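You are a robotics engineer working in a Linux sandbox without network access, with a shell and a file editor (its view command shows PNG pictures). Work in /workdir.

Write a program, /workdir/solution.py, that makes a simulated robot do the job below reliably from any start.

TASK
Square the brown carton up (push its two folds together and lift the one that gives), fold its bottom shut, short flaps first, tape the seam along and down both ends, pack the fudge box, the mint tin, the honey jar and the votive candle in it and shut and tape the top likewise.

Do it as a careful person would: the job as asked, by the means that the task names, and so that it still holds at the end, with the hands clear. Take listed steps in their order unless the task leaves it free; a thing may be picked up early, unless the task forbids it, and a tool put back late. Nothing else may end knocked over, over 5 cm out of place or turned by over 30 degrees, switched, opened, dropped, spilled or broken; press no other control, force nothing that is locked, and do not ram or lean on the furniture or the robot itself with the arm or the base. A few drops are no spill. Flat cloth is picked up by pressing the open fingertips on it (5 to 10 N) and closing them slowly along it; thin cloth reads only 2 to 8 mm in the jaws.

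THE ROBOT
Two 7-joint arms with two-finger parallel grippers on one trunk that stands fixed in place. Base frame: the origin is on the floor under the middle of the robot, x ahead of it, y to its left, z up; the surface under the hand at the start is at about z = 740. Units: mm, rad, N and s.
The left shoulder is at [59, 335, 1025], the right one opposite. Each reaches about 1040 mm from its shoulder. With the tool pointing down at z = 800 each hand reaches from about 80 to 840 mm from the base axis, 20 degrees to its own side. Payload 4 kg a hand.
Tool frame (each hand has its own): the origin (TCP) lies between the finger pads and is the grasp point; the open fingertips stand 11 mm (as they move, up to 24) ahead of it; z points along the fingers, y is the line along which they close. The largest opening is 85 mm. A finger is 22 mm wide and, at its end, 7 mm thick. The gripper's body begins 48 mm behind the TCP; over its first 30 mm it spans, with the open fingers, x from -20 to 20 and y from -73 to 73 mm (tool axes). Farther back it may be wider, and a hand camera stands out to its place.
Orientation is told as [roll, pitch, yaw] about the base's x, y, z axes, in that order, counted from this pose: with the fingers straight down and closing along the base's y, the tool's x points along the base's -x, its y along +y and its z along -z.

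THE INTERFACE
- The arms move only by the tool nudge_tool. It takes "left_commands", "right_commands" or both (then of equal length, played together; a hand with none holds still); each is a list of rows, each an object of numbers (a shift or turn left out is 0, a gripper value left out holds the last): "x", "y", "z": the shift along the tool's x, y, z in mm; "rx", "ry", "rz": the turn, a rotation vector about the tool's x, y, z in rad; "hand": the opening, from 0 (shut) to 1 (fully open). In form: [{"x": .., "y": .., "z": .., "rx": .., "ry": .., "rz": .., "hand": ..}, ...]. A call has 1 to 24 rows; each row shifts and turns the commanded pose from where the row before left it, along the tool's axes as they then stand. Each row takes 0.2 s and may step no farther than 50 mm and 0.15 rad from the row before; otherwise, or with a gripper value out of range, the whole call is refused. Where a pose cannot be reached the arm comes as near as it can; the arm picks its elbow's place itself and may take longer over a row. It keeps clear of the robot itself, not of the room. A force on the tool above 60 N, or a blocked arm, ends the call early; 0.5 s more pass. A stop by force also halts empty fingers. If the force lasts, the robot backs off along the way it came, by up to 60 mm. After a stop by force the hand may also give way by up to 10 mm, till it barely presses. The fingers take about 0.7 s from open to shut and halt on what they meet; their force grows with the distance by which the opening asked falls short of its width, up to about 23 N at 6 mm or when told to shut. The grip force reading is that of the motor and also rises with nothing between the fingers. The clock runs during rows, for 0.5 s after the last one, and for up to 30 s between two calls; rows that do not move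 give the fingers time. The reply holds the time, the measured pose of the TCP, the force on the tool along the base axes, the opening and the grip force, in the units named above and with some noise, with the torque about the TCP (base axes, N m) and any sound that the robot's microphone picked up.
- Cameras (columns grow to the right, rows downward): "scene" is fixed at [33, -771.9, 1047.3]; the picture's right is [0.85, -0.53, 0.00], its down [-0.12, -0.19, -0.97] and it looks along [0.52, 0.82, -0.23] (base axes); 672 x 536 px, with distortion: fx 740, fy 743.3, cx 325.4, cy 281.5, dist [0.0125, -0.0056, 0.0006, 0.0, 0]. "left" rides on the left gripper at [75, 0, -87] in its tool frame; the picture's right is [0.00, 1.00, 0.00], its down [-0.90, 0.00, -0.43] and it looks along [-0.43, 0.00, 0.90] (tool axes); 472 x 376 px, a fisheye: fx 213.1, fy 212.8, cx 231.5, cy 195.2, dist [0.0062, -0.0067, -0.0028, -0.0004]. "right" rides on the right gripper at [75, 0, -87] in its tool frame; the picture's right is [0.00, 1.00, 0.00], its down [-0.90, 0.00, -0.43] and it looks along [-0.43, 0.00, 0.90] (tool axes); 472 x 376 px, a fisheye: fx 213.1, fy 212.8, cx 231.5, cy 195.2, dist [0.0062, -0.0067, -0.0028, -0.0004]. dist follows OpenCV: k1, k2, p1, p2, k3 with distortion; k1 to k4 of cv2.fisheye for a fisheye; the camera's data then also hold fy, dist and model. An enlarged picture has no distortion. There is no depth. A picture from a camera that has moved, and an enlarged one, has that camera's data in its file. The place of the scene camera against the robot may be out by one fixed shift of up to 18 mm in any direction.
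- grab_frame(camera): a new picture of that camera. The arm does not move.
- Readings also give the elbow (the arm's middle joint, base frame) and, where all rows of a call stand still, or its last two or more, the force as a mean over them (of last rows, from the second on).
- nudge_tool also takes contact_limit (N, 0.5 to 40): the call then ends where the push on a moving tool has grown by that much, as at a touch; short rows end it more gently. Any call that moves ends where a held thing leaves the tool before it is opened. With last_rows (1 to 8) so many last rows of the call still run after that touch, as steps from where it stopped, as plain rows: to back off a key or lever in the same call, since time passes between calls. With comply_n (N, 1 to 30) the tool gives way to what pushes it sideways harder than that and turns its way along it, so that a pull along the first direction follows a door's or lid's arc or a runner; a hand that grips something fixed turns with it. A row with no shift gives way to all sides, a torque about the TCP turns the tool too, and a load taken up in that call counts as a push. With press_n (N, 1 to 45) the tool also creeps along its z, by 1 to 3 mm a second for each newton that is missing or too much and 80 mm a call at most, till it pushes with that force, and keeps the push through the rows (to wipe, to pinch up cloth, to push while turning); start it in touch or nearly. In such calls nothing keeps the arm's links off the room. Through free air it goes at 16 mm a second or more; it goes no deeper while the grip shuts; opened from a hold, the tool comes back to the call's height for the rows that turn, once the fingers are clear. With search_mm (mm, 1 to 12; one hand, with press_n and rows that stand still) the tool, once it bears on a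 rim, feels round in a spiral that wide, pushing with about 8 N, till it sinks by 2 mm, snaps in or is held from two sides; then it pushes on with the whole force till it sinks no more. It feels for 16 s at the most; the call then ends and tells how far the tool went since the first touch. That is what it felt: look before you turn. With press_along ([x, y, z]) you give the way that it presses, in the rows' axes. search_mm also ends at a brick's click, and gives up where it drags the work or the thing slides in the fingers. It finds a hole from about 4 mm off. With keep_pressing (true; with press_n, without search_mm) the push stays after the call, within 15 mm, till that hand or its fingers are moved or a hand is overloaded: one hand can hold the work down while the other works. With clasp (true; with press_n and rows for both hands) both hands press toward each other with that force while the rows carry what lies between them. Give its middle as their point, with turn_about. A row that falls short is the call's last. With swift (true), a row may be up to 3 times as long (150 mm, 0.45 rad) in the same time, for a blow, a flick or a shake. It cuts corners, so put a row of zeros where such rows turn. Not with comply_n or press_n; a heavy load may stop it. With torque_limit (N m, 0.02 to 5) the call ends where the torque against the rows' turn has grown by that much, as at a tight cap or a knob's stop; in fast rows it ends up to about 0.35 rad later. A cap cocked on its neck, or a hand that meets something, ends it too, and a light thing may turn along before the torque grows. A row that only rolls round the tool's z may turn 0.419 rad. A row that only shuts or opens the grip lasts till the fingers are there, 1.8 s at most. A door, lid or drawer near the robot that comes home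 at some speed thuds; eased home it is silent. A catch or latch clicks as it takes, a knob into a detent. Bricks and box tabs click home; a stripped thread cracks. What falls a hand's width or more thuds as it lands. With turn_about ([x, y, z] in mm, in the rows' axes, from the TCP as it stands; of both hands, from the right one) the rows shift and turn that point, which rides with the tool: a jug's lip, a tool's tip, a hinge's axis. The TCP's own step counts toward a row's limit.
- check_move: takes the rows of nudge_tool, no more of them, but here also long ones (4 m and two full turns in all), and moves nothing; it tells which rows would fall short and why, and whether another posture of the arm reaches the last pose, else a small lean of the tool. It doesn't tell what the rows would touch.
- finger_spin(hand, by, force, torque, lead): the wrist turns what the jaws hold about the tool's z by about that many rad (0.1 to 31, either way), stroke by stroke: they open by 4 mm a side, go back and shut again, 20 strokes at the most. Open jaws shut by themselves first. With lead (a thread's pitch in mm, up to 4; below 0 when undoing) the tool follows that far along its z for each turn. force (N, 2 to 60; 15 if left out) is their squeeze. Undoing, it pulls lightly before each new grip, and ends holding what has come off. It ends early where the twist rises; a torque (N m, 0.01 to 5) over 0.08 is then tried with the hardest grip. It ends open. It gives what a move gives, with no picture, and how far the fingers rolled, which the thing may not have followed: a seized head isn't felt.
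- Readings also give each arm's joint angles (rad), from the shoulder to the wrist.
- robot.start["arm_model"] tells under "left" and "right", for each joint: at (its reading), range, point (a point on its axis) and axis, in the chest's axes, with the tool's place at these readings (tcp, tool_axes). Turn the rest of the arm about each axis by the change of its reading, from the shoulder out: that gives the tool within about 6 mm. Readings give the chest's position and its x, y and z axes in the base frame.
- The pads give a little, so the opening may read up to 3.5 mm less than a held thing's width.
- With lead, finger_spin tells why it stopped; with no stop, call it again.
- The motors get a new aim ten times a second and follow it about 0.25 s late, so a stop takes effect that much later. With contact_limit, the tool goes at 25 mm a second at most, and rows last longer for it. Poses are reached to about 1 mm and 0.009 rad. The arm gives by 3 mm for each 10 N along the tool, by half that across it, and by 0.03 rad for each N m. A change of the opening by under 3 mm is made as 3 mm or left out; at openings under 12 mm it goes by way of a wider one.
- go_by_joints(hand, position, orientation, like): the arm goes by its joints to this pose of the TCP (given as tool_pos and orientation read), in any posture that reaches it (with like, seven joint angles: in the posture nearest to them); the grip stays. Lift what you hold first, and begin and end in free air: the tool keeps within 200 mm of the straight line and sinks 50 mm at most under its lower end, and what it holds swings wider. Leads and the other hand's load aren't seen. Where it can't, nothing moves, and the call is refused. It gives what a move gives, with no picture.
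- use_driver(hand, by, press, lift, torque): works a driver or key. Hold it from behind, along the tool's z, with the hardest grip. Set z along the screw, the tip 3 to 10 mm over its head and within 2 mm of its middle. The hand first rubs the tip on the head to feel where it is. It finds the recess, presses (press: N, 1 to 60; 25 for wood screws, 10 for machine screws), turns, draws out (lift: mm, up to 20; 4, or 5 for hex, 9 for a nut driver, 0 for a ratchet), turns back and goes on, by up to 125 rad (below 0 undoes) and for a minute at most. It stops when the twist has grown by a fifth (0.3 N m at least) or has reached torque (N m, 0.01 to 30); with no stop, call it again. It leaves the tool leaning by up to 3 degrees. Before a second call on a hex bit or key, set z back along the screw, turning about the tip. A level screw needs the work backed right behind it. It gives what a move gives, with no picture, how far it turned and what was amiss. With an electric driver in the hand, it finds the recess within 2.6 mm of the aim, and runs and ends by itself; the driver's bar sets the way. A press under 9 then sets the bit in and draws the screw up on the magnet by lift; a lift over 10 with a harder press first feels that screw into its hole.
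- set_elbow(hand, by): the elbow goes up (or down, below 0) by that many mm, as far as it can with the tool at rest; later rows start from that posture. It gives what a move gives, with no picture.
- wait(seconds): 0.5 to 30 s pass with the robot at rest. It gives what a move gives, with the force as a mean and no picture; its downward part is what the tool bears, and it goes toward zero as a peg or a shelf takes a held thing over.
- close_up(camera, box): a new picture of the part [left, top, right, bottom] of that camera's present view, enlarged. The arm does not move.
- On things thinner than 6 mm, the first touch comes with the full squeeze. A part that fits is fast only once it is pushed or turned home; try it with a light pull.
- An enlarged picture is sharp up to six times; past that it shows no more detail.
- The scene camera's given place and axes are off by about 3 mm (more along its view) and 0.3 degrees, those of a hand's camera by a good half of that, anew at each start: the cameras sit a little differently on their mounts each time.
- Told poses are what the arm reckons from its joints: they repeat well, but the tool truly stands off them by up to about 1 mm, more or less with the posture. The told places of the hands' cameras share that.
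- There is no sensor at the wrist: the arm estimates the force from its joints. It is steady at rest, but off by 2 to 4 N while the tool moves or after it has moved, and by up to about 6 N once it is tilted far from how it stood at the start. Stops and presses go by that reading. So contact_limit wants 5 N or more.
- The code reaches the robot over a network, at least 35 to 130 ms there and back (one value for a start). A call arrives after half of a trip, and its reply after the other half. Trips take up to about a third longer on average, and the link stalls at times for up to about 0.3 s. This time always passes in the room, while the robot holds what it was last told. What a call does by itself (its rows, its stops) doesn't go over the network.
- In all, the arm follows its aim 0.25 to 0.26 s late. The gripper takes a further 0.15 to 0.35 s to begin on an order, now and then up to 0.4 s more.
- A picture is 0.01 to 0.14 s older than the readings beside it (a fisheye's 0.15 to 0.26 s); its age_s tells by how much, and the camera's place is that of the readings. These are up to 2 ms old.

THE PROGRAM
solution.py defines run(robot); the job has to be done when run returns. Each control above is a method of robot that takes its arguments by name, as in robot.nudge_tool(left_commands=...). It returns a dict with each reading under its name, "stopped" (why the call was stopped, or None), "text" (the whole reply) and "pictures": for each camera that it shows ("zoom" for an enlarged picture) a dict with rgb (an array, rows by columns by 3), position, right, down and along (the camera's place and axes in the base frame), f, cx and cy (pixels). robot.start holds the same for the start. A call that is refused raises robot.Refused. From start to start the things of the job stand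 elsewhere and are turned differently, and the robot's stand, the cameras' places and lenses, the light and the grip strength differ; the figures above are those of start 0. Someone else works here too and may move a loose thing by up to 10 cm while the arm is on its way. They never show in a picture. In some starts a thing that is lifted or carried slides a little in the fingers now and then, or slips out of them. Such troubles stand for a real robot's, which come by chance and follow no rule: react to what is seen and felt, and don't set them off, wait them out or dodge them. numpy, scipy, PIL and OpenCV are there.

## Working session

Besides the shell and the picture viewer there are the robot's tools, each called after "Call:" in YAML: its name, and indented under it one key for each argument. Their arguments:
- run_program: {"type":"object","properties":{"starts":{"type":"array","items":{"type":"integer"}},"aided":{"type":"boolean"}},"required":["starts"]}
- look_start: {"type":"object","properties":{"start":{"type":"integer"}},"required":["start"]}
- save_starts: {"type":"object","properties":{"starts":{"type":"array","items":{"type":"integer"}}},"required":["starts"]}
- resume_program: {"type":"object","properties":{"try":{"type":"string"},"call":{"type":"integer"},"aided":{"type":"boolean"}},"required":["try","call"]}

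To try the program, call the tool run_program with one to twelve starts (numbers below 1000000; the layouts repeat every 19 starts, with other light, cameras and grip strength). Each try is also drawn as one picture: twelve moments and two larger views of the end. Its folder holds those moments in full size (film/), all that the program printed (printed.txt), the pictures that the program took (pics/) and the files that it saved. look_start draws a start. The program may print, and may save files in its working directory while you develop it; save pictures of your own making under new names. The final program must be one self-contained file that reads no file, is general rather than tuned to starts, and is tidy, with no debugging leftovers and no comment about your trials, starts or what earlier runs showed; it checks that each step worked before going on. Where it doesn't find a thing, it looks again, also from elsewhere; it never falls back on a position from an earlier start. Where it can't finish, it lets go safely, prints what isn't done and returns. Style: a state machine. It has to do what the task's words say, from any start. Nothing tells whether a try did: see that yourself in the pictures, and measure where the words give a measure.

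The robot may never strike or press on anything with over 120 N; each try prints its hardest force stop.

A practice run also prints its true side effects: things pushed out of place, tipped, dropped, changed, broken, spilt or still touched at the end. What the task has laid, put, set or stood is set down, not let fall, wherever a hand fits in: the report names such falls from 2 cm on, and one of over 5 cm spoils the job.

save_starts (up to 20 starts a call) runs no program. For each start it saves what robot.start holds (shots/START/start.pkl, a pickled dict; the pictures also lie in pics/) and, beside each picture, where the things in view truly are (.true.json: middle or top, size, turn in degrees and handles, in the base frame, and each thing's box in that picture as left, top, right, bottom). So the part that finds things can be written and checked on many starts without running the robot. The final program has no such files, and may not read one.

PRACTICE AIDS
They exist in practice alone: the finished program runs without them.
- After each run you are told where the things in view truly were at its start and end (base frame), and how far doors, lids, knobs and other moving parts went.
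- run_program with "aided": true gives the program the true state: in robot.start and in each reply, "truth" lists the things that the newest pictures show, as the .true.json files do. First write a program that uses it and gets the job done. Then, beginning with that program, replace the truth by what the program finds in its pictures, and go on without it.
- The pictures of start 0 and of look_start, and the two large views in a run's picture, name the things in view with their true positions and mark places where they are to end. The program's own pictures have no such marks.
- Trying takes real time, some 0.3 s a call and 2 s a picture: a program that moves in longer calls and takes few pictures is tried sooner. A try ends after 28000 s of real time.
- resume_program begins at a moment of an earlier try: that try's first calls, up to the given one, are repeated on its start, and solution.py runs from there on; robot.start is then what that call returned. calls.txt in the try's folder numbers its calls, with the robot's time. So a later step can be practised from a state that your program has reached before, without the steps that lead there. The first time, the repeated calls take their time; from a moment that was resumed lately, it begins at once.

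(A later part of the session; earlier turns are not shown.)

```bash
cd /workdir; sed -n 1,450p src/d_job.py
```

```text
# ---------------------------------------------------------------- the job

STEPS = ("square the carton up", "fold the bottom shut", "tape the bottom", "turn the carton over",
         *("pack the " + good.name for good in GOODS), "fold the top shut", "tape the top")
SAFE_LEVEL = TABLE + 330.0
CARRY_LIFT = 200.0
LEAST_ROOM = 6.0
DRAG = 80.0
MOST_SETBACKS = 8
GUN = "tape gun"


class Job:
    """The state machine: each state is a method that returns the name of the next one.

    After a setback the hands let go, and the job goes on with the state named in resume.
    """

    def __init__(self, robot):
        self.robot, self.hands = robot, Hands(robot)
        self.end = "bottom"
        self.done, self.resume = [], None
        self.carton = Place(450, -150)
        self.station = self.leaflet = self.lifted_from = None
        self.gun = self.gun_home = self.gun_hang = None
        self.gun_rest, self.gun_hold = "flat", MIDDLE_HOLD
        self.goods, self.misses = {}, 0
        self.side = 1

    def run(self):
        state, setbacks = "survey", Counter()
        while state:
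            self.resume = state
            try:
                state = getattr(self, state)()
            except (Setback, self.robot.Refused) as setback:
                print(f"{state} ({self.end}): {setback}")
                setbacks[state, len(self.done)] += 1
                going_on = self.let_go() and setbacks[state, len(self.done)] <= MOST_SETBACKS
                state = self.resume if going_on else None
        missing = [step for step in STEPS if step not in self.done]
        print("Not done: " + ", ".join(missing) if missing else "The carton is packed and taped.")

    def tick(self, step):
        if step not in self.done:
            self.done.append(step)

    def let_go(self):
        """Lay down what the hands hold and take them clear of everything; False if that fails."""
        hands = self.hands
        try:
            hands.wait(0.5)
            first, second = HANDS[::-1] if hands.load["right"] == GUN else HANDS
            with suppress(Setback):
                self.rise(first)
            self.rise(second)
            self.rise(first)
            for hand, load in hands.load.items():
                if load == GUN:
                    self.return_gun()
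                elif load:
                    self.put_back(hand)
        except (Setback, self.robot.Refused) as setback:
            print(f"letting go: {setback}")
            return False
        return True

    def rise(self, hand):
        """Take a hand off the carton's side, or off what its fingers are round, and up."""
        hands = self.hands
        position, axes = hands.aim[hand] = hands.pose(hand)
        outside = self.carton.local(position)[:2]
        outside -= np.clip(outside, (-HALF_WIDTH, -HALF_LENGTH), (HALF_WIDTH, HALF_LENGTH))
        if hands.load[hand] == GUN:
            position = position + 25 * self.carton.t * np.sign(outside[1]) * (position[2] < SAFE_LEVEL - 100)
        elif hands.opening(hand) < 8 and norm(outside) > 1 and position[2] < TOP[self.end] + FLAP:
            position = position + 20 * unit(outside[0] * self.carton.n + outside[1] * self.carton.t)
        height = lack(position[2], TOP[self.end] + FLAP + (190 if hands.load[hand] == GUN else 70))
        try:
            hands.go(**{hand: [(position, axes), (position + Z * height, axes)]}, step=30)
        except OutOfReach:
            hands.go(**{hand: [hands.eased(hand, (position + Z * height, plumb(axes)))]}, step=30)

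    # ------------------------------------------------------------ looking

    def surroundings(self, without=None):
        """The convex parts of what stands about the carton."""
        parts = [(block(2000, 2000, 0, TABLE - 30), "table")]
        parts += leaflet_shape(*self.leaflet.values) if self.leaflet else []
        if GUN not in (without, self.hands.load["right"]):
            parts += gun_shape(self.gun_rest)(*self.gun.values)
        for good in GOODS:
            if good.name in self.goods and good != without:
                parts += good_shape(good)(*self.goods[good.name].values)
        return parts

    def all_but(self, thing):
        """The obstacles about a thing: the standing carton and all else."""
        return Obstacles(self.surroundings(thing) + open_shape(self.end)(*self.carton.values))

    def parked(self, hand):
        y = float(np.clip(self.carton.y + SIDE[hand] * 360, -620, 620))
        return vec(380, y, SAFE_LEVEL), frame(-Z, X), FULL_OPENING

    def aside(self, hand):
        """Where a hand is well away from the carton."""
        return vec(330, SIDE[hand] * 560, SAFE_LEVEL + 30), frame(-Z, X), FULL_OPENING

    def untwist(self, hand):
        """Bring an arm back to its usual posture, off to the side; a wrist turns over best when nearly straight."""
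        hands, outward, aside = self.hands, heading(SIDE[hand] * 20), self.aside(hand)[:2]
        fingers = unit(outward - 0.6 * Z)
        stretched = hands.arms[hand].shoulder + 400 * outward + 260 * Z + WRIST_BACK * fingers, frame(fingers, Z)
        for pose in (aside, stretched, aside):
            hands.go(**{hand: [pose]})
            hands.elbow_to(hand)
            with suppress(self.robot.Refused):
                hands.go_by_joints(hand, *pose)
            if pose is aside and not hands.astray(hand):
                return

    def look_down(self, point, distance):
        """A picture from over the point, with the left hand parked."""
        hands = self.hands
        poses = {"left": [self.parked("left")], "right": [hands.eased("right", above(point, distance))]}
        hands.go(**poses)
        for hand in filter(hands.astray, HANDS):
            self.untwist(hand)
            hands.go(**poses)
        views = hands.look("right")
        hands.true_up()
        return views

    def overviews(self):
        """Pairs of pictures of the whole table, from one place after another."""
        hands = self.hands
        middle = vec(np.clip(self.carton.x, 380, 520), np.clip(self.carton.y, -330, -60), TABLE)
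        for x, y in ((20, 0), (-70, -60), (80, 60), (-120, -330), (100, -300)):
            hands.both([[hands.eased(hand, above(middle + vec(x, y + offset, 0), 470))
                         for hand, offset in zip(HANDS, (380, -40))]])
            yield hands.look(*HANDS)

    def locate(self, form):
        """Find the carton in that form from above; gives the fit's further values."""
        for distance, shift in ((210, 0 * X), (300, -40 * X), (330, 50 * X - 60 * Y)):
            before = self.carton
            top = before.at(0, 0, form.level) + shift + (form.half_sizes[0] - HALF_WIDTH) * X
            result = find_carton(self.look_down(top, distance), form, before, 170)
            if result:
                self.carton = carton_place(result)
                if norm(self.carton.foot - before.foot) < 60:
                    return result.values[3:]
        raise Setback(f"the carton is not seen {form.name}")

    def see_carton(self, hand, form):
        """Find the carton with one hand alone, which may be loaded; gives the picture."""
        pose = above(self.carton.at(0, 0, form.level), 210)[:2]
        self.hands.go(**{hand: [self.hands.eased(hand, pose)]}, step=40)
        views = self.hands.look(hand)
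        result = find_carton(views, form, self.carton, 170)
        if not result:
            raise Setback(f"the carton is not seen {form.name}")
        self.carton = carton_place(result)
        return views[0]

    def at_station(self):
        return self.carton.close_to(self.station, 40, 12)

    def locate_at_station(self, form):
        """Find the standing carton, and carry it back if it has been pushed off its station."""
        self.locate(form)
        if not self.at_station():
            self.carry(form, TABLE + 90, 42)
            self.locate(form)

    def glance(self, form):
        """With both hands at the carton, see that it is still where they expect it."""
        result = settle(self.hands.look(*HANDS), form.shape, self.carton, form.extra, least=0.4)
        if not result or not self.carton.close_to(Place(*result.values[:3]), 16, 5):
            raise Setback("the carton is not where the hands expect it")
        self.hands.true_up()

    def survey(self):
        """Find everything from above and choose where the carton is to stand."""
        hands = self.hands
        views = []
        if not hands.table:
            views = [hands.view(hand, self.robot.start["pictures"][hand]) for hand in HANDS]
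            flat = find_carton(views, FLAT, self.carton, 350)
            self.carton = carton_place(flat) if flat else self.carton
        for fresh in self.overviews():
            views += fresh
            flat = find_carton(fresh[1:], FLAT, self.carton, 350)
            self.carton = carton_place(flat) if flat else self.carton
            self.gun = find_gun(fresh, self.carton, 600)[0] or self.gun
            self.leaflet = find_leaflet(views, Place(700, self.carton.y), 300)
            for good in GOODS:
                place = find_good(fresh, good, Place(470, self.carton.y + 250), 380)
                self.goods.update({good.name: place} if place else {})
            if flat and self.gun and len(self.goods) == len(GOODS):
                self.side = slot_side(fresh[1:], self.carton)
                self.station = self.choose_station(views)
                return "square_up"
        raise Setback("the carton, the tape gun or one of the goods is not found")

    def reassess(self):
        """See from several places how far the carton has been erected, and go on from there."""
        forms = {"survey": FLAT, "stand_up": TUBE, "fold_short": open_form("bottom")}
        centre = self.carton.at(0, 0, TABLE)
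        views = self.look_down(centre + 30 * X + 70 * Y, 480)
        for shift in (-70 * Y, 70 * X):
            views = views[-1:] + self.look_down(centre + shift, 480)
            fits = {}
            for state, form in forms.items():
                rough = find_carton(views, form, self.carton, 200)
                fits[state] = rough and settle(views, form.shape, carton_place(rough), form.extra)
            if any(fits.values()):
                state = max(filter(fits.get, fits), key=lambda name: fits[name].support)
                self.carton = carton_place(fits[state])
                return state
        raise Setback("the carton is neither flat nor squared up")

    def choose_station(self, views):
        """The place with the most room for the carton and the hands, well within reach."""
        grid = level_grid((450, -200), 300, 330, TABLE, 5)
        bare = np.max([view.sample("table", grid) * view.sample("seen", grid) for view in views], axis=0)
        inside = np.all(np.abs(self.carton.local(grid)[..., :2]) < (HALF_TUBE + 8, FLAT_HALF_LENGTH + 8), axis=-1)
        taken = grid[cv2.blur(np.maximum(bare, inside).astype(np.float32), (3, 3)) < 0.4]
        goods = np.array([place.foot for place in self.goods.values()])
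        gun = self.gun.world([GUN_ROLL, MIDDLE_HOLD.point, GUN_ROLLER])
        leaflet = self.leaflet.world(slab((0,), range(-210, 211, 30), (0,))) if self.leaflet else None

        def cost(place):
            def gap(points, half_n=HALF_WIDTH):
                return np.linalg.norm(np.maximum(np.abs(place.local(points)[:, :2]) - (half_n, HALF_LENGTH), 0), axis=1)
            total = ((place.x - 440) / 10) ** 2 + ((place.y + 200) / 12) ** 2
            total += 5 * (gap(taken, HALF_TUBE) < 6).sum()
            total += (lack(gap(goods), 90) ** 2).sum() / 4 + (lack(gap(gun), (115, 110, 60)) ** 2).sum() / 4
            return total + (0 if leaflet is None else lack(gap(leaflet).min(), 105) ** 2 / 6)
        return min((Place(x, y) for x in range(370, 521, 10) for y in range(-330, -99, 10)), key=cost)

    # ------------------------------------------------------------ erecting

    def fold_fingers(self, stance, lifted, backed, lift_lean=4.0, back_lean=0.0):
        """Both hands' waypoints with the fingers' inner edges at two points (along, height).

        The stance is how far beyond the folds' middle the fingers are, and how far they pitch.
        """
        carton, (offset, pitch), pair = self.carton, stance, []
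        along = carton.t * self.side
        for (v, z), lean, outward in ((lifted, lift_lean, along), (backed, back_lean, -along)):
            axes = turn(carton.n * self.side, -lean) @ turn(carton.t, pitch) @ frame(-Z, outward)
            edge = carton.at(offset, 0, TABLE + z + 5 * sin(abs(pitch))) + along * v
            pair.append(tip_at(edge + axes[:, 0] * 11, axes))
        return pair[::self.side]

    def beside_folds(self, stance, height):
        return self.fold_fingers(stance, (FLAT_HALF_LENGTH + 7, height), (-FLAT_HALF_LENGTH - 7, height))

    def bending_fingers(self, stance, bend):
        """The fingers at the folds of the carton as it opens."""
        short = bend.opened - bend.rolled
        lifted = vec(bend.hinge, BOARD) + 220 * vec(cos(bend.rolled), sin(bend.rolled))
        backed = vec(bend.hinge, BOARD) + 150 * vec(-cos(short), sin(short))
        across = unit(backed - lifted) * bend.squeeze
        lifted += across + BOARD * vec(max(sin(bend.rolled), sin(min(short, 90))), -1)
        lifted[1] = max(lifted[1], 1.5 + 11 * sin(bend.lift_lean))
        slope = max(bend.back_lean, short - 90)
        backed -= across + BOARD * vec(sin(short), cos(short)) + bend.overlap * vec(sin(slope), cos(slope))
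        return self.fold_fingers(stance, lifted, backed, bend.lift_lean, bend.back_lean)

    def choose_stance(self):
        """The stance at the flat carton's folds with room for both hands, within their reach."""
        things = Obstacles(self.surroundings())

        def cost(stance):
            pairs = [self.beside_folds(stance, 10)]
            pairs += [self.bending_fingers(stance, Bend(*row)) for row in OPENING[2::3] + EASING[-2:]]
            room = min(things.room(*pose) for pose in pairs[0])
            return lack(room, 6) + self.hands.strain(pairs) + abs(stance[0]) / 20 + abs(stance[1]) / 3
        return min(product(range(-40, 41, 10), range(-12, 13, 4)), key=cost)

    def square_up(self):
        """Push the folds together, lift the one that gives and bend the carton past square."""
        hands, fold, self.resume = self.hands, FLAT_HALF_LENGTH, "survey"
        for _ in range(4):
            stance = self.choose_stance()
            hands.both([self.beside_folds(stance, 90)])
            result = settle(hands.look(*HANDS), flat_shape, self.carton, least=0.4)
            if not result:
                raise Setback("the flat carton is not where it was")
            before, self.carton = self.carton, carton_place(result)
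            if self.carton.close_to(before, 12, 4):
                break
        hands.both([self.beside_folds(stance, z) for z in (70, 18)], step=25)
        self.glance(FLAT)
        self.resume = "reassess"
        hands.both([self.fold_fingers(stance, (fold + gap, z), (-fold - gap, 1)) for gap, z in
                    ((7, 1.5), (-4, 1.5), (-8, 16.5), (-14, 16.5))], step=5)
        self.check_squeeze()
        for rows, step in ((LIFTING, 8), (OPENING, 13)):
            hands.both([self.bending_fingers(stance, Bend(*row)) for row in rows], step=step)
        hands.wait(3)
        hands.both([self.bending_fingers(stance, Bend(*row)) for row in EASING], step=18)
        lifter, backer = HANDS[::self.side]
        along = self.carton.t * self.side
        hands.go(**{lifter: [hands.shifted(lifter, along * v + Z * z) for v, z in ((10, 0), (25, 30), (50, 240))],
                    backer: [hands.shifted(backer, -along * v + Z * z) for v, z in ((10, 0), (20, 30), (40, 130))]})
        self.carton = Place(*self.carton.at(0, 7 * self.side, 0)[:2], self.carton.yaw)
        return "stand_up"

    def check_squeeze(self):
        pushes = [SIDE[hand] * self.hands.force(hand) @ self.carton.t for hand in HANDS]
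        if min(pushes) < 1 or sum(pushes) < 7:
            raise Setback("the hands do not feel the carton between them")

    def squeeze(self, pair_at):
        """Close the clasp on the carton's end walls and check that it bears."""
        self.hands.true_up()
        self.hands.both([pair_at(4), pair_at(-6)], step=9)
        self.check_squeeze()

    def carry(self, form, height, slant):
        """Lift the carton between both hands, clasped at that height, and set it down at its station."""
        hands, start, over = self.hands, self.carton, form.level + 100 - height

        def pitched(pitch, gap, share=0.0, lift=0.0):
            place = start.towards(self.station, share)
            return clasp(place.at(0, 0, height + lift), place.t, gap, turn(place.t, pitch) @ place.n, slant)

        def cost(pitch):
            pairs = [pitched(pitch, gap, share) for gap in (25, -6) for share in (0, 1)]
            return hands.strain(pairs) + hands.strain([pitched(pitch, 45, 0, over)]) / 2 + abs(pitch) / 4
        pair_at = partial(pitched, min(range(-30, 31, 5), key=cost))
        hands.both([pair_at(45, 0, over), pair_at(25)])
        self.glance(form)
        self.squeeze(pair_at)
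        hands.both([pair_at(-6, share, 65) for share in (0, 0.5, 1)] + [pair_at(-6, 1, 10)], step=20, spin=3.5)
        hands.both([pair_at(-6, 1, -2), pair_at(8, 1, -1)], step=6)
        self.carton = self.station
        hands.both([pair_at(25, 1), pair_at(45, 1, over)])

    def stand_up(self):
        """Stand the squared carton at its station with its bottom flaps up."""
        hands, self.resume = self.hands, "reassess"
        height, _ = self.locate(TUBE)
        if height < 2 * HALF_WIDTH - 15:
            raise Setback("the carton has not stayed square")
        self.tick("square the carton up")
        if not self.carton.close_to(self.station, 25, 5):
            self.carry(TUBE, TUBE.level - 28, 55)
            self.locate(TUBE)
        start = self.carton

        def pair_at(gap, angle=0.0, lift=0.0):
            place = start.towards(self.station, angle / 90)
            rotation = turn(place.t, angle)
            centre = place.at(0, 0, TABLE + HALF_WIDTH * cos(angle) + HALF_TUBE * sin(angle) + lift)
            return clasp(centre + rotation @ (38 * Z - 32 * place.n), place.t, gap,
                         rotation @ (place.n * cos(50) + Z * sin(50)), 12)
        hands.reach(pair_at(50, 0, 120))
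        hands.both([pair_at(30)])
        self.glance(TUBE)
        self.squeeze(pair_at)
        hands.both([pair_at(-6, angle, 22) for angle in np.linspace(0, 90, 13)], step=25)
        hands.both([pair_at(-6, 90, -1), pair_at(5, 90)], step=8)
        self.carton = self.station
        hands.both([pair_at(35, 90), pair_at(60, 90, 130)], step=30)
        return "fold_short"

    def turn_over(self):
        """Turn the carton over between both hands, so that its open top is up."""
        self.locate(roof_form("bottom", 90.0))
        hands, start = self.hands, self.carton

        def pair_at(gap, z, angle=0.0, slant=22.0):
            place, pair = start.towards(self.station, angle / 180), []
            for position, axes, opening in clasp(place.at(0, 0, TABLE + z), place.t, gap, place.n, slant):
                pair.append((position, frame(axes[:, 2], turn(place.t, angle) @ place.n), opening))
            return pair
        hands.reach(pair_at(70, 220))
        hands.both([pair_at(30, 92)])
        self.glance(roof_form("bottom", 90.0))
        self.squeeze(lambda gap: pair_at(gap, 92))
        hands.both([pair_at(-6, 140), pair_at(-6, 185, 0, 0)], step=15, spin=4.6)
        hands.both([pair_at(-6, 185, angle, 0) for angle in (45, 90, 135, 180)])
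        hands.both([pair_at(-6, 130, 180), pair_at(-6, 100, 180)], step=15, spin=4.6)
        hands.both([pair_at(-6, 86, 180)], step=5)
        self.carton, self.end, self.resume = self.station, "top", "check_open"
        hands.both([pair_at(8, 88, 180), pair_at(35, 95, 180)], step=12)
        hands.both([pair_at(70, 260, 180)])
        return "check_open"

    def check_open(self):
        self.locate(open_form("top"))
        self.tick("turn the carton over")
        return "pack"

    # ------------------------------------------------------------ folding

    def flap_finger(self, hinge, inward, axes, angle, radius, clear):
        """The waypoint with a shut finger's edge on the outside of a flap that stands at the angle."""
        point = (hinge + radius * (Z * cos(angle) + inward * sin(angle))
                 + (BOARD + clear) * (Z * sin(angle) - inward * cos(angle)))
        return tip_at(point + axes[:, 0] * 10 * np.clip((80 - angle) / 12, -1, 1), axes)

    def fold_short(self):
        """Bend both short flaps far inwards, so that they spring back no higher than level."""
        hands = self.hands
        self.locate_at_station(open_form(self.end))
        carton = self.carton

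        def pair_at(angle, clear=0.0, lift=0.0):
            return [raised(self.flap_finger(
                carton.at(0, side * (HALF_LENGTH - BOARD), TOP[self.end] - 2 * BOARD), -side * carton.t,
                frame(-Z - side * carton.t * 0.2 * min(1, angle / 60), side * carton.t), angle, 52, clear), lift)
                for side in (1, -1)]
        hands.both([pair_at(0, 40, 70)])
        self.glance(open_form(self.end))
        hands.both([pair_at(0, 10)])
        hands.both([pair_at(angle) for angle in np.linspace(0, 156, 14)], step=14)
        hands.wait(8)
        push = max(norm(hands.force(hand)) for hand in HANDS)
        hands.both([pair_at(angle) for angle in (140, 120, 105, 90, 70)] + [pair_at(70, 0, 130)])
        if push > 24:
            raise Setback("a short flap has met something")
        return "fold_long"

    def fold_long(self):
        """Fold both long flaps down over the short ones; they spring back to a roof."""
        hands = self.hands
        self.locate_at_station(roof_form(self.end, 0.0))
        carton = self.carton

        def pair_at(angle, clear=0.0, lift=0.0):
            return [raised(self.flap_finger(
                carton.at(side * (HALF_WIDTH - BOARD), side * 16, TOP[self.end] - BOARD), -side * carton.n,
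                frame(turn(carton.t, side * 10 * min(1, angle / 45)) @ turn(carton.n, -side * 30) @ -Z, side * carton.n),
                angle, 56, clear), lift + BOARD * sin(angle)) for side in (1, -1)]
        hands.both([pair_at(0, 25, 70)])
        self.glance(roof_form(self.end, 0.0))
        hands.both([pair_at(0, 10)])
        if not hands.both([pair_at(angle) for angle in np.linspace(0, 97, 10)], step=12, touch=30):
            self.resume = "fold_short"
            raise Setback("a long flap has met a short one")
        hands.wait(4)
        hands.both([pair_at(angle) for angle in (80, 65, 50, 35)] + [pair_at(35, 20, 90)])
        if min(self.locate(roof_form(self.end, 50.0))) < 35:
            raise Setback("a long flap has not stayed folded")
        self.tick(f"fold the {self.end} shut")
```

```bash
cd /workdir; sed -n 451,900p src/d_job.py
```

```text
        return "spot_gun"

    # ------------------------------------------------------------ taping

    def gun_grasp(self, swing=0.0, lift=0.0):
        """The pose that holds the gun's handle, lifted about the roller by the angle of swing."""
        gun, point = self.gun, self.gun_hold.point
        n, t, z = rested(point, self.gun_rest)
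        grip = gun.at(n, t, max(z + 7, TABLE + 30) + lift)
        return grip + (150 - point[0]) * (gun.n * (1 - cos(swing)) + Z * sin(swing)), frame(-Z, -gun.n)

    def gun_carried(self):
        return self.hands.eased("right", (vec(480, self.carton.y - 350, TABLE + 430), frame(-Z, X)))

    def swing_gun_clear(self):
        """Take the hanging gun away from the carton, and only then turn it."""
        position, axes = self.gun_carried()
        self.hands.go(right=[(position, self.hands.aim["right"][1]), (position, axes)], spin=7)

    def over_gun(self, lift):
        return self.hands.eased("right", (*self.gun_grasp(0, lift), 55))

    def spot_gun(self):
        """Bring the right hand over the gun till that is seen lying flat where it is expected."""
        hands, self.resume = self.hands, "seek_gun"
        self.gun_rest, self.gun_hold = "flat", MIDDLE_HOLD
        for _ in range(4):
            hands.go([self.parked("left")], [self.over_gun(300), self.over_gun(160)])
            place, rest = find_gun(hands.look("right"), self.gun, 220)
            if rest != "flat":
                break
            before, self.gun = self.gun, place
            if place.close_to(before, 20, 8):
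                return "tape"
        raise Setback("the tape gun does not lie where it did")

    def seek_gun(self):
        """Look for the gun all over the table, and from nearer at how it rests."""
        for views in self.overviews():
            rough, _ = find_gun(views, self.carton, 650)
            for shift in (110 * Y, -110 * Y, -90 * X) if rough else ():
                place, rest = find_gun(self.look_down(rough.at(0, 0, TABLE) + shift, 380), rough, 150)
                if place:
                    self.gun, self.gun_rest = place, rest
                    return {"flat": "spot_gun", "flipped": "flip_gun"}.get(rest, "topple_gun")
        raise Setback("the tape gun is not found")

    def topple_gun(self):
        """Take the gun that stands on its edge by its roll and lay it over: on its plate, given room."""
        hands, gun, self.resume = self.hands, self.gun, "spot_gun"
        n, _, hub = rested(GUN_ROLL, self.gun_rest)
        things = self.all_but(GUN)

        def pose(side, angle, back=0.0):
            rotation = turn(gun.n, -side * angle)
            reach = rotation @ (Z * (hub - TABLE + 36 + back) - side * 24 * gun.t)
            return gun.at(n, side * 24, TABLE + angle / 5) + reach, rotation @ frame(-Z, -gun.n)

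        def cost(side):
            way = [pose(side, 48), pose(side, 48, 55)]
            return (lack(things.room(*way[1], FULL_OPENING), 15) + hands.arms["right"].strain(way)
                    - side * np.sign(GUN_RESTS[self.gun_rest][0]))
        side = min((1, -1), key=cost)
        hands.go(right=[hands.eased("right", (*pose(side, 0, 230), FULL_OPENING)), pose(side, 0, 60)])
        self.feel_down("right", pose(side, 0), "beside the tape roll")
        hands.grip("right", 0)
        hands.go(right=[pose(side, angle) for angle in range(0, 49, 8)], step=10)
        hands.grip("right", FULL_OPENING)
        hands.go(right=[pose(side, 48, 55)], step=8)
        hands.go(right=[hands.eased("right", pose(side, 0, 230))])
        self.gun = Place(*gun.at(0, side * 75, 0)[:2], gun.yaw)
        return "spot_gun"

    def flip_gun(self):
        """Let the gun hang by its handle's end, swing it past plumb and lay it on its other face."""
        hands, self.gun_hold, self.resume = self.hands, END_HOLD, "spot_gun"
        things = self.all_but(GUN)
        poses = [(self.gun_grasp()[0], turn(self.gun.t, lean) @ frame(-Z, self.gun.n), 55)
                 for lean in (0, -15, 15, -30, 30)]
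        pose = min(poses, key=lambda p: hands.arms["right"].strain([p]) + lack(things.room(*p), 10))
        hands.go(right=[hands.eased("right", raised(pose, 300)), raised(pose, 70)])
        self.feel_down("right", pose, "beside the gun's handle")
        self.shut_on_gun()
        hands.go(right=[hands.eased("right", raised(pose[:2], 380))], step=20)
        self.swing_gun_clear()
        position, axes = hands.aim["right"]
        hands.go(right=[hands.eased("right", (position, turn(Y, -70) @ axes))], spin=7)
        hands.wait(2)
        self.return_gun()
        return "spot_gun"

    def feel_down(self, hand, waypoint, where):
        self.hands.true_up()
        if not self.hands.go(**{hand: [waypoint]}, touch=10):
            raise Setback(f"the fingers met something {where}")

    def shut_on_gun(self):
        hands = self.hands
        hands.grip("right", 0)
        if not 15 < hands.opening("right") < 28:
            hands.grip("right", 55)
            raise Setback("the fingers did not shut on the gun's handle")
        hands.load["right"], self.gun_home = GUN, self.gun_home or self.gun

    def take_gun(self):
        hands = self.hands
        hands.go(right=[self.over_gun(160)])
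        for lift in (50, 0):
            self.feel_down("right", self.gun_grasp(0, lift), "beside the gun's handle")
            place = place_by_handle(hands.look("right"), self.gun)
            if not place or not self.gun.close_to(place, 11, 4):
                raise Setback("the tape gun has been moved")
        self.shut_on_gun()
        hands.go(right=[self.gun_grasp(0, 150)], step=15)
        hands.go(right=[hands.eased("right", self.gun_grasp(0, 360))])

    def tip_gun(self):
        """With the left hand, tip the gun in the right one till its handle rests on the palm."""
        hands, grip = self.hands, vec(470, -340, TABLE + 450)

        def finger(droop, clear=0.0):
            ahead, up = Y * cos(droop) - Z * sin(droop), Y * sin(droop) + Z * cos(droop)
            return tip_at(grip + 127 * ahead + (17 + clear) * up - 15 * X, frame(-Y - Z, X))
        hands.go(right=[(grip, frame(-Z, -Y))], spin=7)
        hands.go([raised(hands.aim["left"], 190), finger(0, 60), finger(0, 10)])
        hands.go([finger(droop) for droop in np.linspace(0, GUN_HANG[3], 6)], step=12)
        hands.go([finger(GUN_HANG[3], 120)])
        self.swing_gun_clear()

    def return_gun(self):
        """Stand the hanging gun on its roller where it came from, and lay its handle down."""
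        hands, droop = self.hands, self.gun_hold.droop
        self.gun, self.gun_rest = self.gun_home, "flat"
        try:
            hands.go(right=[self.gun_carried()], spin=7)
        except OutOfReach:
            hands.go_by_joints("right", *self.gun_carried())
        hands.go(right=[hands.eased("right", self.gun_grasp(droop, 420 - 5 * droop)), self.gun_grasp(droop, 28)], spin=7)
        hands.go(right=[self.gun_grasp(swing) for swing in np.arange(droop - 2, -1, -10)], step=15)
        hands.load["right"] = self.gun_home = None
        hands.grip("right", 55)
        hands.go(right=[self.gun_grasp(0, 80), self.over_gun(300)])

    def roller_at(self, along, height, pitch):
        """The right hand's waypoint with the gun's roller there, from the middle of the seam."""
        carton, hang = self.carton, gun_axes(self.gun_hang[3])
        axes = turn(carton.n, pitch) @ np.column_stack([-Z, -carton.t, -carton.n]) @ hang.T
        return carton.at(0, along, TOP[self.end] + height) - axes @ (self.gun_hang[:3] + hang @ GUN_ROLLER), axes

    def measure_gun(self):
        """See with the left camera how the gun hangs in the right hand."""
        hands, carton = self.hands, self.carton
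        self.gun_hang = vec(*GUN_HANG)
        pose = self.roller_at(-250, TABLE + 130 - TOP[self.end], 0)
        middle = carton.at(0, -200, TABLE + 250)
        for rise in (40, 28):
            back = carton.t * cos(rise) + Z * sin(rise)
            hands.go([(middle + back * 200 - carton.n * CAMERA_OUT, frame(-back, carton.n), FULL_OPENING)],
                     [raised(pose, 60), pose], spin=7)
            result = fit(hands.look("left"), held_gun_shape(*hands.pose("right")), GUN_HANG, (15, 1, 15, 8),
                         WIDE_REACHES)
            if result.support > 0.4 and np.all(np.abs(result.values - GUN_HANG) < (25, 5, 25, 12)):
                self.gun_hang = result.values
                hands.true_up()
                return
        raise Setback("the gun is not seen in the hand")

    def holding_flaps(self, along, height, opening):
        """The left hand's waypoint with a finger on either side of the seam."""
        carton = self.carton
        return tip_at(carton.at(0, along, TOP[self.end] + height),
                      frame(-Z * cos(20) - carton.t * sin(20), -carton.t), opening)

    def bracing(self, height):
        """The left hand's waypoint on the far flap, out of the way of the gun."""
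        carton, things, poses = self.carton, Obstacles(self.surroundings()), []
        for azimuth in (35, 30, 25):
            axes = frame(-(carton.t * cos(azimuth) + carton.n * sin(azimuth)) * cos(33) - Z * sin(33), Z)
            poses.append(tip_at(carton.at(58, 75, TOP[self.end] - 13) + axes[:, 0] * 10, axes))
        best = min(poses, key=lambda pose: lack(things.room(*pose), 10)
                   + self.hands.arms["left"].strain([pose]))
        return raised(best, height + 13)

    def lay_tape(self):
        """Roll the tape up the right end, along the seam and down the left end, and cut it."""
        hands, carton, edge = self.hands, self.carton, HALF_LENGTH
        deeper = np.zeros(3)

        def roll(rows, **options):
            hands.go(right=[(position + deeper, axes) for position, axes in (self.roller_at(*row) for row in rows)],
                     **options)

        def bear(row, way, force):
            for _ in range(3):
                missing = force + hands.force("right") @ way
                if -7 < missing < 2:
                    break
                deeper[:] += way * np.clip(missing, -1, 4)
                roll([row], step=5)
        hands.go([self.holding_flaps(30, 150, 75), self.holding_flaps(0, 85, 75)],
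                 [self.roller_at(-200, 40, 30), self.roller_at(-160, -45, 56)], spin=7)
        hands.true_up()
        hands.go([self.holding_flaps(0, height, opening) for height, opening in (
            (50, 75), (42, 62), (42, 62), (28, 62), (28, 44), (28, 44), (28, 44), (12, 44),
            (12, 26), (12, 26), (12, 26), (-10, 26))], step=8)
        hands.sounds.clear()
        roll([(-134, -45, 56)], step=20)
        roll([(-118, -45, 56)], step=5)
        bear((-118, -45, 56), carton.t, 7)
        roll([(-118, -4, 56)], step=8)
        if not hands.heard("rip"):
            raise Setback("the tape has not taken on the end wall")
        deeper[:] /= 2
        roll([(-120, 6, 52), (-119, 12, 44), (-110, 12, 34), (-100, 8, 28), (-90, 6, 25)], step=12, spin=5.7)
        deeper[:] = 0
        bear((-90, 6, 25), -Z, 8)
        roll([(-60, 6, 20)], step=12)
        hands.go([self.holding_flaps(0, 25, 40), self.holding_flaps(50, 60, 40), self.bracing(60), self.bracing(10)])
        hands.elbow_to("left", TABLE + 300)
        hands.elbow_to("right")
        hands.go([self.bracing(-13)], step=6)
        for row in ((0, 6, 15), (40, 6, 11)):
            roll([row], step=14)
            bear(row, -Z, 8)
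            hands.elbow_to("right")
        for rows in ([(80, 7, 5)], [(105, 9, -10), (113, 10, -25)]):
            roll(rows, step=14, spin=5.7)
            hands.elbow_to("right")
        roll([(edge + 12 * sin(a), 12 * cos(a), pitch) for a, pitch in ((30, -35), (60, -42), (90, -48))],
             step=15, spin=5.7)
        hands.sounds.clear()
        roll([(116, -8, -50), (112, -14, -50), (110, -28, -50)], step=6)
        bear((110, -28, -50), -carton.t, 5)
        with suppress(OutOfReach):
            roll([(110, -50, -50)], step=6)
        roll([(120, -50, -46), (126, -50, -36), (134, -50, -26)], step=10, spin=4.6)
        roll([(170, -30, -26)], step=15)
        roll([(170, 60, -10), (-100, 120, 10)])
        hands.go([self.bracing(60)])
        self.resume = "check_tape"
        if not hands.heard("snap"):
            raise Setback("the tape was not heard to part")

    def tape(self):
        """Take the gun, tape the seam unless that is done, and lay the gun back where it was."""
        self.resume = "spot_gun"
        self.take_gun()
        if f"tape the {self.end}" not in self.done:
            self.tip_gun()
            self.see_carton("left", roof_form(self.end, 60.0))
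            if not self.at_station():
                self.resume = "stand_back"
                raise Setback("the carton has been pushed off its station")
            self.measure_gun()
            self.lay_tape()
        self.return_gun()
        return "check_tape"

    def stand_back(self):
        self.locate_at_station(roof_form(self.end, 60.0))
        return "spot_gun"

    def check_tape(self):
        """See that the tape lies along the whole seam and down both ends."""
        hands, level = self.hands, TOP[self.end]
        self.locate(roof_form(self.end, 90.0))
        carton = self.carton
        parts = {"seam": (hands.look("right")[0], np.arange(-100, 101, 5), (level,))}
        hands.both([[above(carton.at(0, SIDE[hand] * 270, level), 170) for hand in HANDS]])
        for hand, view in zip(HANDS, hands.look(*HANDS)):
            parts[hand + " end"] = view, (SIDE[hand] * HALF_LENGTH,), level - np.arange(12, 33, 4)
        for name, (view, ts, zs) in parts.items():
            if taped_share(view, carton, ts, zs) < 0.97:
                self.resume = "spot_gun"
                raise Setback(f"the tape does not lie on the {name}")
        self.tick(f"tape the {self.end}")
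        if self.gun_home:
            return "spot_gun"
        return "turn_over" if self.end == "bottom" else "finish"

    # ------------------------------------------------------------ packing

    def grip_height(self, good):
        """How high over a good's foot the TCP holds it."""
        return max(good.height - 28, 4) + (4 if good.length else 0) + finger_length(good.width)

    def leaning(self, good, camera):
        """The hand's axes at a good: it leans to the camera's side or away, as it will in the carton."""
        return frame(-Z * cos(good.lean) + np.sign(good.slot[1]) * camera * sin(good.lean), camera)

    def pick_pose(self, good, yaw):
        return self.goods[good.name].at(0, 0, TABLE + self.grip_height(good)), self.leaning(good, heading(yaw))

    def place_pose(self, good, lift):
        """The pose with the good that high over its slot; higher up it is over the carton's middle."""
        carton, (across, along), share = self.carton, good.slot, np.clip((170 - lift) / 120, 0, 1)
        tilt = good.tilt * share
        height = 1.5 * BOARD + lift + self.grip_height(good) * cos(tilt) + good.width / 2 * sin(abs(tilt))
        return (carton.at(across * share, along, TABLE + height),
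                turn(carton.t, -tilt) @ self.leaning(good, -np.sign(along) * carton.t))

    def room_to_pick(self, good, things, yaw):
        pose = self.pick_pose(good, yaw)
        return min(things.room(*raised(pose, z), good.width + 22) for z in (0, 40, 80, 120))

    def choose_grasp(self, good):
        """The hand and the yaw with the most room about the good, within that arm's reach."""
        things, place = self.all_but(good), self.goods[good.name]
        inside = [self.place_pose(good, lift) for lift in (50, CARRY_LIFT)]

        def cost(grasp):
            arm, pose = self.hands.arms[grasp[0]], self.pick_pose(good, grasp[1])
            strain = arm.strain([pose, raised(pose, CARRY_LIFT), *inside])
            roll = abs(arm.roll(*pose) - arm.middle_roll)
            return (lack(self.room_to_pick(good, things, grasp[1]), 15) + 2 * strain
                    + roll / 25 + lack(150, roll) / 3 - SIDE[grasp[0]])
        return min(product(HANDS, (place.yaw, place.yaw + 180) if good.length else range(0, 360, 15)), key=cost)

    def make_way(self, hand):
        """Lift both hands over the open carton, and take the other one aside."""
        hands, other = self.hands, HANDS[hand == "left"]
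        hands.both([[hands.shifted(h, Z * lack(hands.aim[h][0][2], TABLE + CARRY_LIFT + 20)) for h in HANDS]])
        hands.go(**{other: [self.aside(other)]})

    def approach(self, good):
        """Bring a hand over the good till it is seen where it is expected; gives the hand and its yaw."""
        hands = self.hands
        for _ in range(4):
            hand, yaw = self.choose_grasp(good)
            pose = (*self.pick_pose(good, yaw), FULL_OPENING)
            room = self.room_to_pick(good, self.all_but(good), yaw)
            self.make_way(hand)
            hands.go(**{hand: [raised(pose, CARRY_LIFT), raised(pose, 100 if room > LEAST_ROOM else CARRY_LIFT)]})
            before = self.goods.pop(good.name)
            place = find_good(hands.look(hand), good, before, 170, self.all_but(good))
            if not place:
                raise Setback(f"the {good.name} is not where it was")
            self.goods[good.name] = place
            if place.close_to(before, 15, 15 if good.length else 90):
                return hand, yaw + wrap(place.yaw - yaw, 180) if good.length else yaw
        raise Setback(f"the {good.name} is not seen twice in one place")

    def pick(self, good):
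        """Take the good from the table; gives the hand that holds it."""
        hands, (hand, yaw) = self.hands, self.approach(good)
        self.misses += 1
        if self.misses > 2 or self.room_to_pick(good, self.all_but(good), yaw) < LEAST_ROOM:
            self.resume = "drag_good"
            raise Setback(f"the {good.name} cannot be grasped where it lies")
        place = self.goods[good.name]
        pose = self.lifted_from = self.pick_pose(good, yaw)
        for lift in (45, 0):
            self.feel_down(hand, (*raised(pose, lift), good.width + 22), "at the " + good.name)
            result = settle(hands.look(hand), good_shape(good), place, least=0.4)
            if not result or not place.close_to(Place(*result.values), 10, 8 if good.length else 90):
                raise Setback(f"the {good.name} has been moved")
        hands.grip(hand, 0)
        if abs(hands.opening(hand) - good.width) > 5:
            hands.grip(hand, good.width + 22)
            raise Setback(f"the fingers did not shut on the {good.name}")
        hands.load[hand], self.misses = good.name, 0
        hands.go(**{hand: [raised(pose, 40), raised(pose, CARRY_LIFT)]}, step=35)
        return hand

    def drag_good(self):
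        """With a fingertip on its top, draw the next good to where there is room to grasp it."""
        hands, good, self.resume, self.misses = self.hands, self.next_good(), "pack", 0
        things, top = self.all_but(good), self.goods[good.name].at(0, 0, TABLE + good.height)

        def pose(yaw, distance, lift):
            away = heading(yaw)
            return tip_at(top + away * distance + Z * lift, frame(-Z * cos(28) - away * sin(28), away))

        def cost(drag):
            arm, yaw = hands.arms[drag[0]], drag[1]
            way = [pose(yaw, distance, lift) for distance, lift in ((0, 200), (0, 100), (0, 5), (DRAG, 5))]
            goal = top + heading(yaw) * DRAG - Z * good.height / 2
            return (5 * lack(min(things.room(*waypoint) for waypoint in way), 10) + 2 * arm.strain(way)
                    + lack(things.distance(goal[None])[0], 100) + 2 * lack(goal[0], NEAR_EDGE + 80)
                    + lack(150, abs(arm.roll(*way[2][:2]) - arm.middle_roll)))
        hand, yaw = min(product(HANDS, range(0, 360, 15)), key=cost)
        self.make_way(hand)
        hands.go(**{hand: [hands.eased(hand, pose(yaw, 0, 200)), pose(yaw, 0, 75)]})
        hands.true_up()
        if hands.go(**{hand: [pose(yaw, 0, -6)]}, touch=6):
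            raise Setback(f"the finger has not met the {good.name}")
        lift = hands.aim[hand][0][2] - pose(yaw, 0, 0)[0][2] - 2.5
        hands.go(**{hand: [pose(yaw, 0, lift), pose(yaw, DRAG, lift)]}, step=8)
        hands.go(**{hand: [pose(yaw, DRAG, 100)]})
        self.goods[good.name] = Place(*(top + heading(yaw) * DRAG)[:2], self.goods[good.name].yaw)
        return "pack"

    def put_back(self, hand):
        """Set a good down where it was taken from."""
        hands, pose = self.hands, self.lifted_from
        hands.go(**{hand: [raised(pose, CARRY_LIFT), raised(pose, 70)]})
        hands.go(**{hand: [pose]}, touch=9)
        hands.load[hand] = None
        hands.grip(hand, hands.opening(hand) + 22)
        hands.go(**{hand: [raised(pose, CARRY_LIFT)]})

    def next_good(self):
        return next((good for good in GOODS if "pack the " + good.name not in self.done), None)

    def seek_good(self):
        """Look for the next good all over the table, and then in the carton."""
        good = self.next_good()
        for views in self.overviews():
            place = find_good(views, good, Place(470, self.carton.y + 150), 500, self.all_but(good))
            if place:
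                self.goods[good.name] = place
                return "pack"
        self.locate(open_form("top"))
        if not lies_inside(self.hands.look("right")[0], good, self.carton):
            raise Setback(f"the {good.name} is not found")
        self.tick("pack the " + good.name)
        return "pack"

    def pack(self):
        """Put the next good into the carton."""
        hands, good = self.hands, self.next_good()
        if not good:
            return "fold_short"
        if good.name not in self.goods:
            return "seek_good"
        hand = self.pick(good)
        self.see_carton(hand, open_form("top"))
        way = [self.place_pose(good, lift) for lift in (CARRY_LIFT, 170, 50, 1)]
        hands.go(**{hand: way[:1]})
        hands.true_up()
        if not hands.go(**{hand: way[1:]}, touch=9) and hands.aim[hand][0][2] > way[-1][0][2] + 18:
            raise Setback(f"the {good.name} met something on its way into the carton")
        hands.load[hand] = None
        del self.goods[good.name]
        hands.grip(hand, good.width + 8)
        hands.go(**{hand: way[-2::-1]}, step=30)
        if not lies_inside(self.see_carton(hand, open_form("top")), good, self.carton):
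            raise Setback(f"the {good.name} is not seen in the carton")
        self.tick("pack the " + good.name)
        return "pack"

    def finish(self):
        self.hands.both([[self.parked(hand) for hand in HANDS]])
        return None


def run(robot):
    Job(robot).run()
```

```bash
cd /workdir; ls runs/071_start76; cat dev/tl.py; cd dev; python3 tl.py 71; awk 'length>120 {print FILENAME":"FNR": "length}' ../src/*.py
```

```text
calls.txt
ck_000_survey.pkl
ck_004_square_up.pkl
ck_019_stand_up.pkl
ck_036_fold_short.pkl
ck_047_fold_long.pkl
ck_066_spot_gun.pkl
ck_069_tape.pkl
ck_128_check_tape.pkl
ck_142_turn_over.pkl
ck_163_check_open.pkl
ck_166_pack.pkl
ck_191_pack.pkl
ck_216_pack.pkl
ck_241_pack.pkl
ck_266_fold_short.pkl
ck_266_pack.pkl
ck_277_fold_long.pkl
ck_291_spot_gun.pkl
ck_294_tape.pkl
ck_350_check_tape.pkl
ck_364_spot_gun.pkl
ck_371_seek_gun.pkl
ck_378_flip_gun.pkl
ck_394_spot_gun.pkl
ck_397_tape.pkl
ck_415_check_tape.pkl
ck_424_finish.pkl
film
film.png
fit_001_flat_shape.jpg
fit_002_flat_shape.jpg
fit_003_flat_shape.jpg
fit_004_flat_shape.jpg
fit_005_gun_shape.jpg
fit_006_gun_shape.jpg
fit_007_gun_shape.jpg
fit_008_gun_shape.jpg
fit_009_gun_shape.jpg
fit_010_gun_shape.jpg
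fit_011_gun_shape.jpg
fit_012_gun_shape.jpg
fit_013_handle_shape.jpg
fit_014_good_shape.jpg
fit_015_good_shape.jpg
fit_016_good_shape.jpg
fit_017_good_shape.jpg
fit_018_flat_shape.jpg
fit_019_flat_shape.jpg
fit_020_flat_shape.jpg
fit_021_flat_shape.jpg
fit_022_tube_shape.jpg
fit_023_tube_shape.jpg
fit_024_tube_shape.jpg
fit_025_open_shape.jpg
fit_026_open_shape.jpg
fit_027_open_shape.jpg
fit_028_roof_shape.jpg
fit_029_roof_shape.jpg
fit_030_roof_shape.jpg
fit_031_roof_shape.jpg
fit_032_gun_shape.jpg
fit_033_gun_shape.jpg
fit_034_gun_shape.jpg
fit_035_gun_shape.jpg
fit_036_gun_shape.jpg
fit_037_gun_shape.jpg
fit_038_gun_shape.jpg
fit_039_gun_shape.jpg
fit_040_handle_shape.jpg
fit_041_handle_shape.jpg
fit_042_handle_shape.jpg
fit_043_roof_shape.jpg
fit_044_held_gun_shape.jpg
fit_045_roof_shape.jpg
fit_046_roof_shape.jpg
fit_047_roof_shape.jpg
fit_048_roof_shape.jpg
fit_049_open_shape.jpg
fit_050_good_shape.jpg
fit_051_good_shape.jpg
fit_052_good_shape.jpg
fit_053_open_shape.jpg
fit_054_open_shape.jpg
fit_055_good_shape.jpg
fit_056_good_shape.jpg
fit_057_good_shape.jpg
fit_058_open_shape.jpg
fit_059_open_shape.jpg
fit_060_good_shape.jpg
fit_061_good_shape.jpg
fit_062_good_shape.jpg
fit_063_open_shape.jpg
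fit_064_open_shape.jpg
fit_065_good_shape.jpg
fit_066_good_shape.jpg
fit_067_good_shape.jpg
fit_068_open_shape.jpg
fit_069_open_shape.jpg
fit_070_open_shape.jpg
fit_071_open_shape.jpg
fit_072_open_shape.jpg
fit_073_roof_shape.jpg
fit_074_roof_shape.jpg
fit_075_roof_shape.jpg
fit_076_roof_shape.jpg
fit_077_gun_shape.jpg
fit_078_gun_shape.jpg
fit_079_gun_shape.jpg
fit_080_gun_shape.jpg
fit_081_gun_shape.jpg
fit_082_gun_shape.jpg
fit_083_gun_shape.jpg
fit_084_gun_shape.jpg
fit_085_handle_shape.jpg
fit_086_handle_shape.jpg
fit_087_handle_shape.jpg
fit_088_roof_shape.jpg
fit_089_held_gun_shape.jpg
fit_090_roof_shape.jpg
fit_091_gun_shape.jpg
fit_092_gun_shape.jpg
fit_093_gun_shape.jpg
fit_094_gun_shape.jpg
fit_095_gun_shape.jpg
fit_096_gun_shape.jpg
fit_097_gun_shape.jpg
fit_098_gun_shape.jpg
fit_099_gun_shape.jpg
fit_100_gun_shape.jpg
fit_101_gun_shape.jpg
fit_102_gun_shape.jpg
fit_103_gun_shape.jpg
fit_104_gun_shape.jpg
fit_105_gun_shape.jpg
fit_106_gun_shape.jpg
fit_107_gun_shape.jpg
fit_108_gun_shape.jpg
fit_109_gun_shape.jpg
fit_110_gun_shape.jpg
fit_111_gun_shape.jpg
fit_112_gun_shape.jpg
fit_113_gun_shape.jpg
fit_114_gun_shape.jpg
fit_115_gun_shape.jpg
fit_116_gun_shape.jpg
fit_117_gun_shape.jpg
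fit_118_gun_shape.jpg
fit_119_gun_shape.jpg
fit_120_gun_shape.jpg
fit_121_gun_shape.jpg
fit_122_gun_shape.jpg
fit_123_handle_shape.jpg
fit_124_handle_shape.jpg
fit_125_handle_shape.jpg
fit_126_roof_shape.jpg
log.txt
pics
printed.txt
solution.py
v_004_left.pkl
v_004_right.pkl
v_008_left.pkl
v_008_right.pkl
v_012_left.pkl
v_012_right.pkl
v_022_right.pkl
v_032_left.pkl
v_032_right.pkl
v_039_right.pkl
v_043_left.pkl
v_043_right.pkl
v_050_right.pkl
v_054_left.pkl
v_054_right.pkl
v_066_right.pkl
v_069_right.pkl
v_073_right.pkl
v_076_right.pkl
v_088_left.pkl
v_091_left.pkl
v_136_right.pkl
v_138_right.pkl
v_142_left.pkl
v_142_right.pkl
v_145_right.pkl
v_156_left.pkl
v_156_right.pkl
v_166_right.pkl
v_171_left.pkl
v_174_left.pkl
v_177_left.pkl
v_183_left.pkl
v_191_left.pkl
v_196_left.pkl
v_199_left.pkl
v_202_left.pkl
v_208_left.pkl
v_216_left.pkl
v_221_left.pkl
v_224_left.pkl
v_227_left.pkl
v_233_left.pkl
v_241_left.pkl
v_246_left.pkl
v_249_left.pkl
v_252_left.pkl
v_258_left.pkl
v_266_left.pkl
v_269_right.pkl
v_273_left.pkl
v_273_right.pkl
v_280_right.pkl
v_284_left.pkl
v_284_right.pkl
v_291_right.pkl
v_294_right.pkl
v_298_right.pkl
v_301_right.pkl
v_313_left.pkl
v_316_left.pkl
v_358_right.pkl
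v_360_right.pkl
v_364_left.pkl
v_364_right.pkl
v_367_right.pkl
v_375_left.pkl
v_375_right.pkl
v_378_right.pkl
v_397_right.pkl
v_401_right.pkl
v_404_right.pkl
v_418_right.pkl
v_420_right.pkl
v_424_left.pkl
v_424_right.pkl
from va import *
import re
# tape tails: rectified pictures of both end walls at each check_tape
ims=[]
for d in sorted(sum((glob.glob('/workdir/runs/%03d_start%s'%(int(sys.argv[1]),k)) for k in (sys.argv[2].split(',') if len(sys.argv)>2 else '*')),[])):
    L=open(d+'/log.txt').read().split('\n'); end=None
    for i,l in enumerate(L):
        if l.startswith('STATE'): end=l.split()[2]
        m=re.match(r'\s+fit roof_shape \[([^\]]*)\]',l)
        if m: c=Place(*np.array(m.group(1).split(),float)[:3])
        if l.startswith('   taped') and ' pic ' in L[i-1]:
            n=int(re.match(r' #(\d+)',L[i-1]).group(1)); row=[]
            for h in HANDS:
                v=loadf(d+'/v_%03d_%s.pkl'%(n,h))
                g=c.world(slab(np.arange(-60,60,1.),(SIDE[h]*HALF_LENGTH,),TOP[end]-np.arange(-10,100,1.))).reshape(120,110,3).transpose(1,0,2)
                im=v.sample('rgb',g).clip(0,255).astype(np.uint8).copy()
                for z in(0,25,50,75): im[10+z,:8]=(255,0,255)
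                row.append(im)
            im=np.hstack(row); cv2.putText(im,d.split('start')[1]+end[0],(95,105),0,.5,(255,255,255)); ims.append(np.pad(im,((2,2),(2,6),(0,0))))
save(ims,5)
../src/d_job.py:438: 121
../src/d_job.py:588: 121
```

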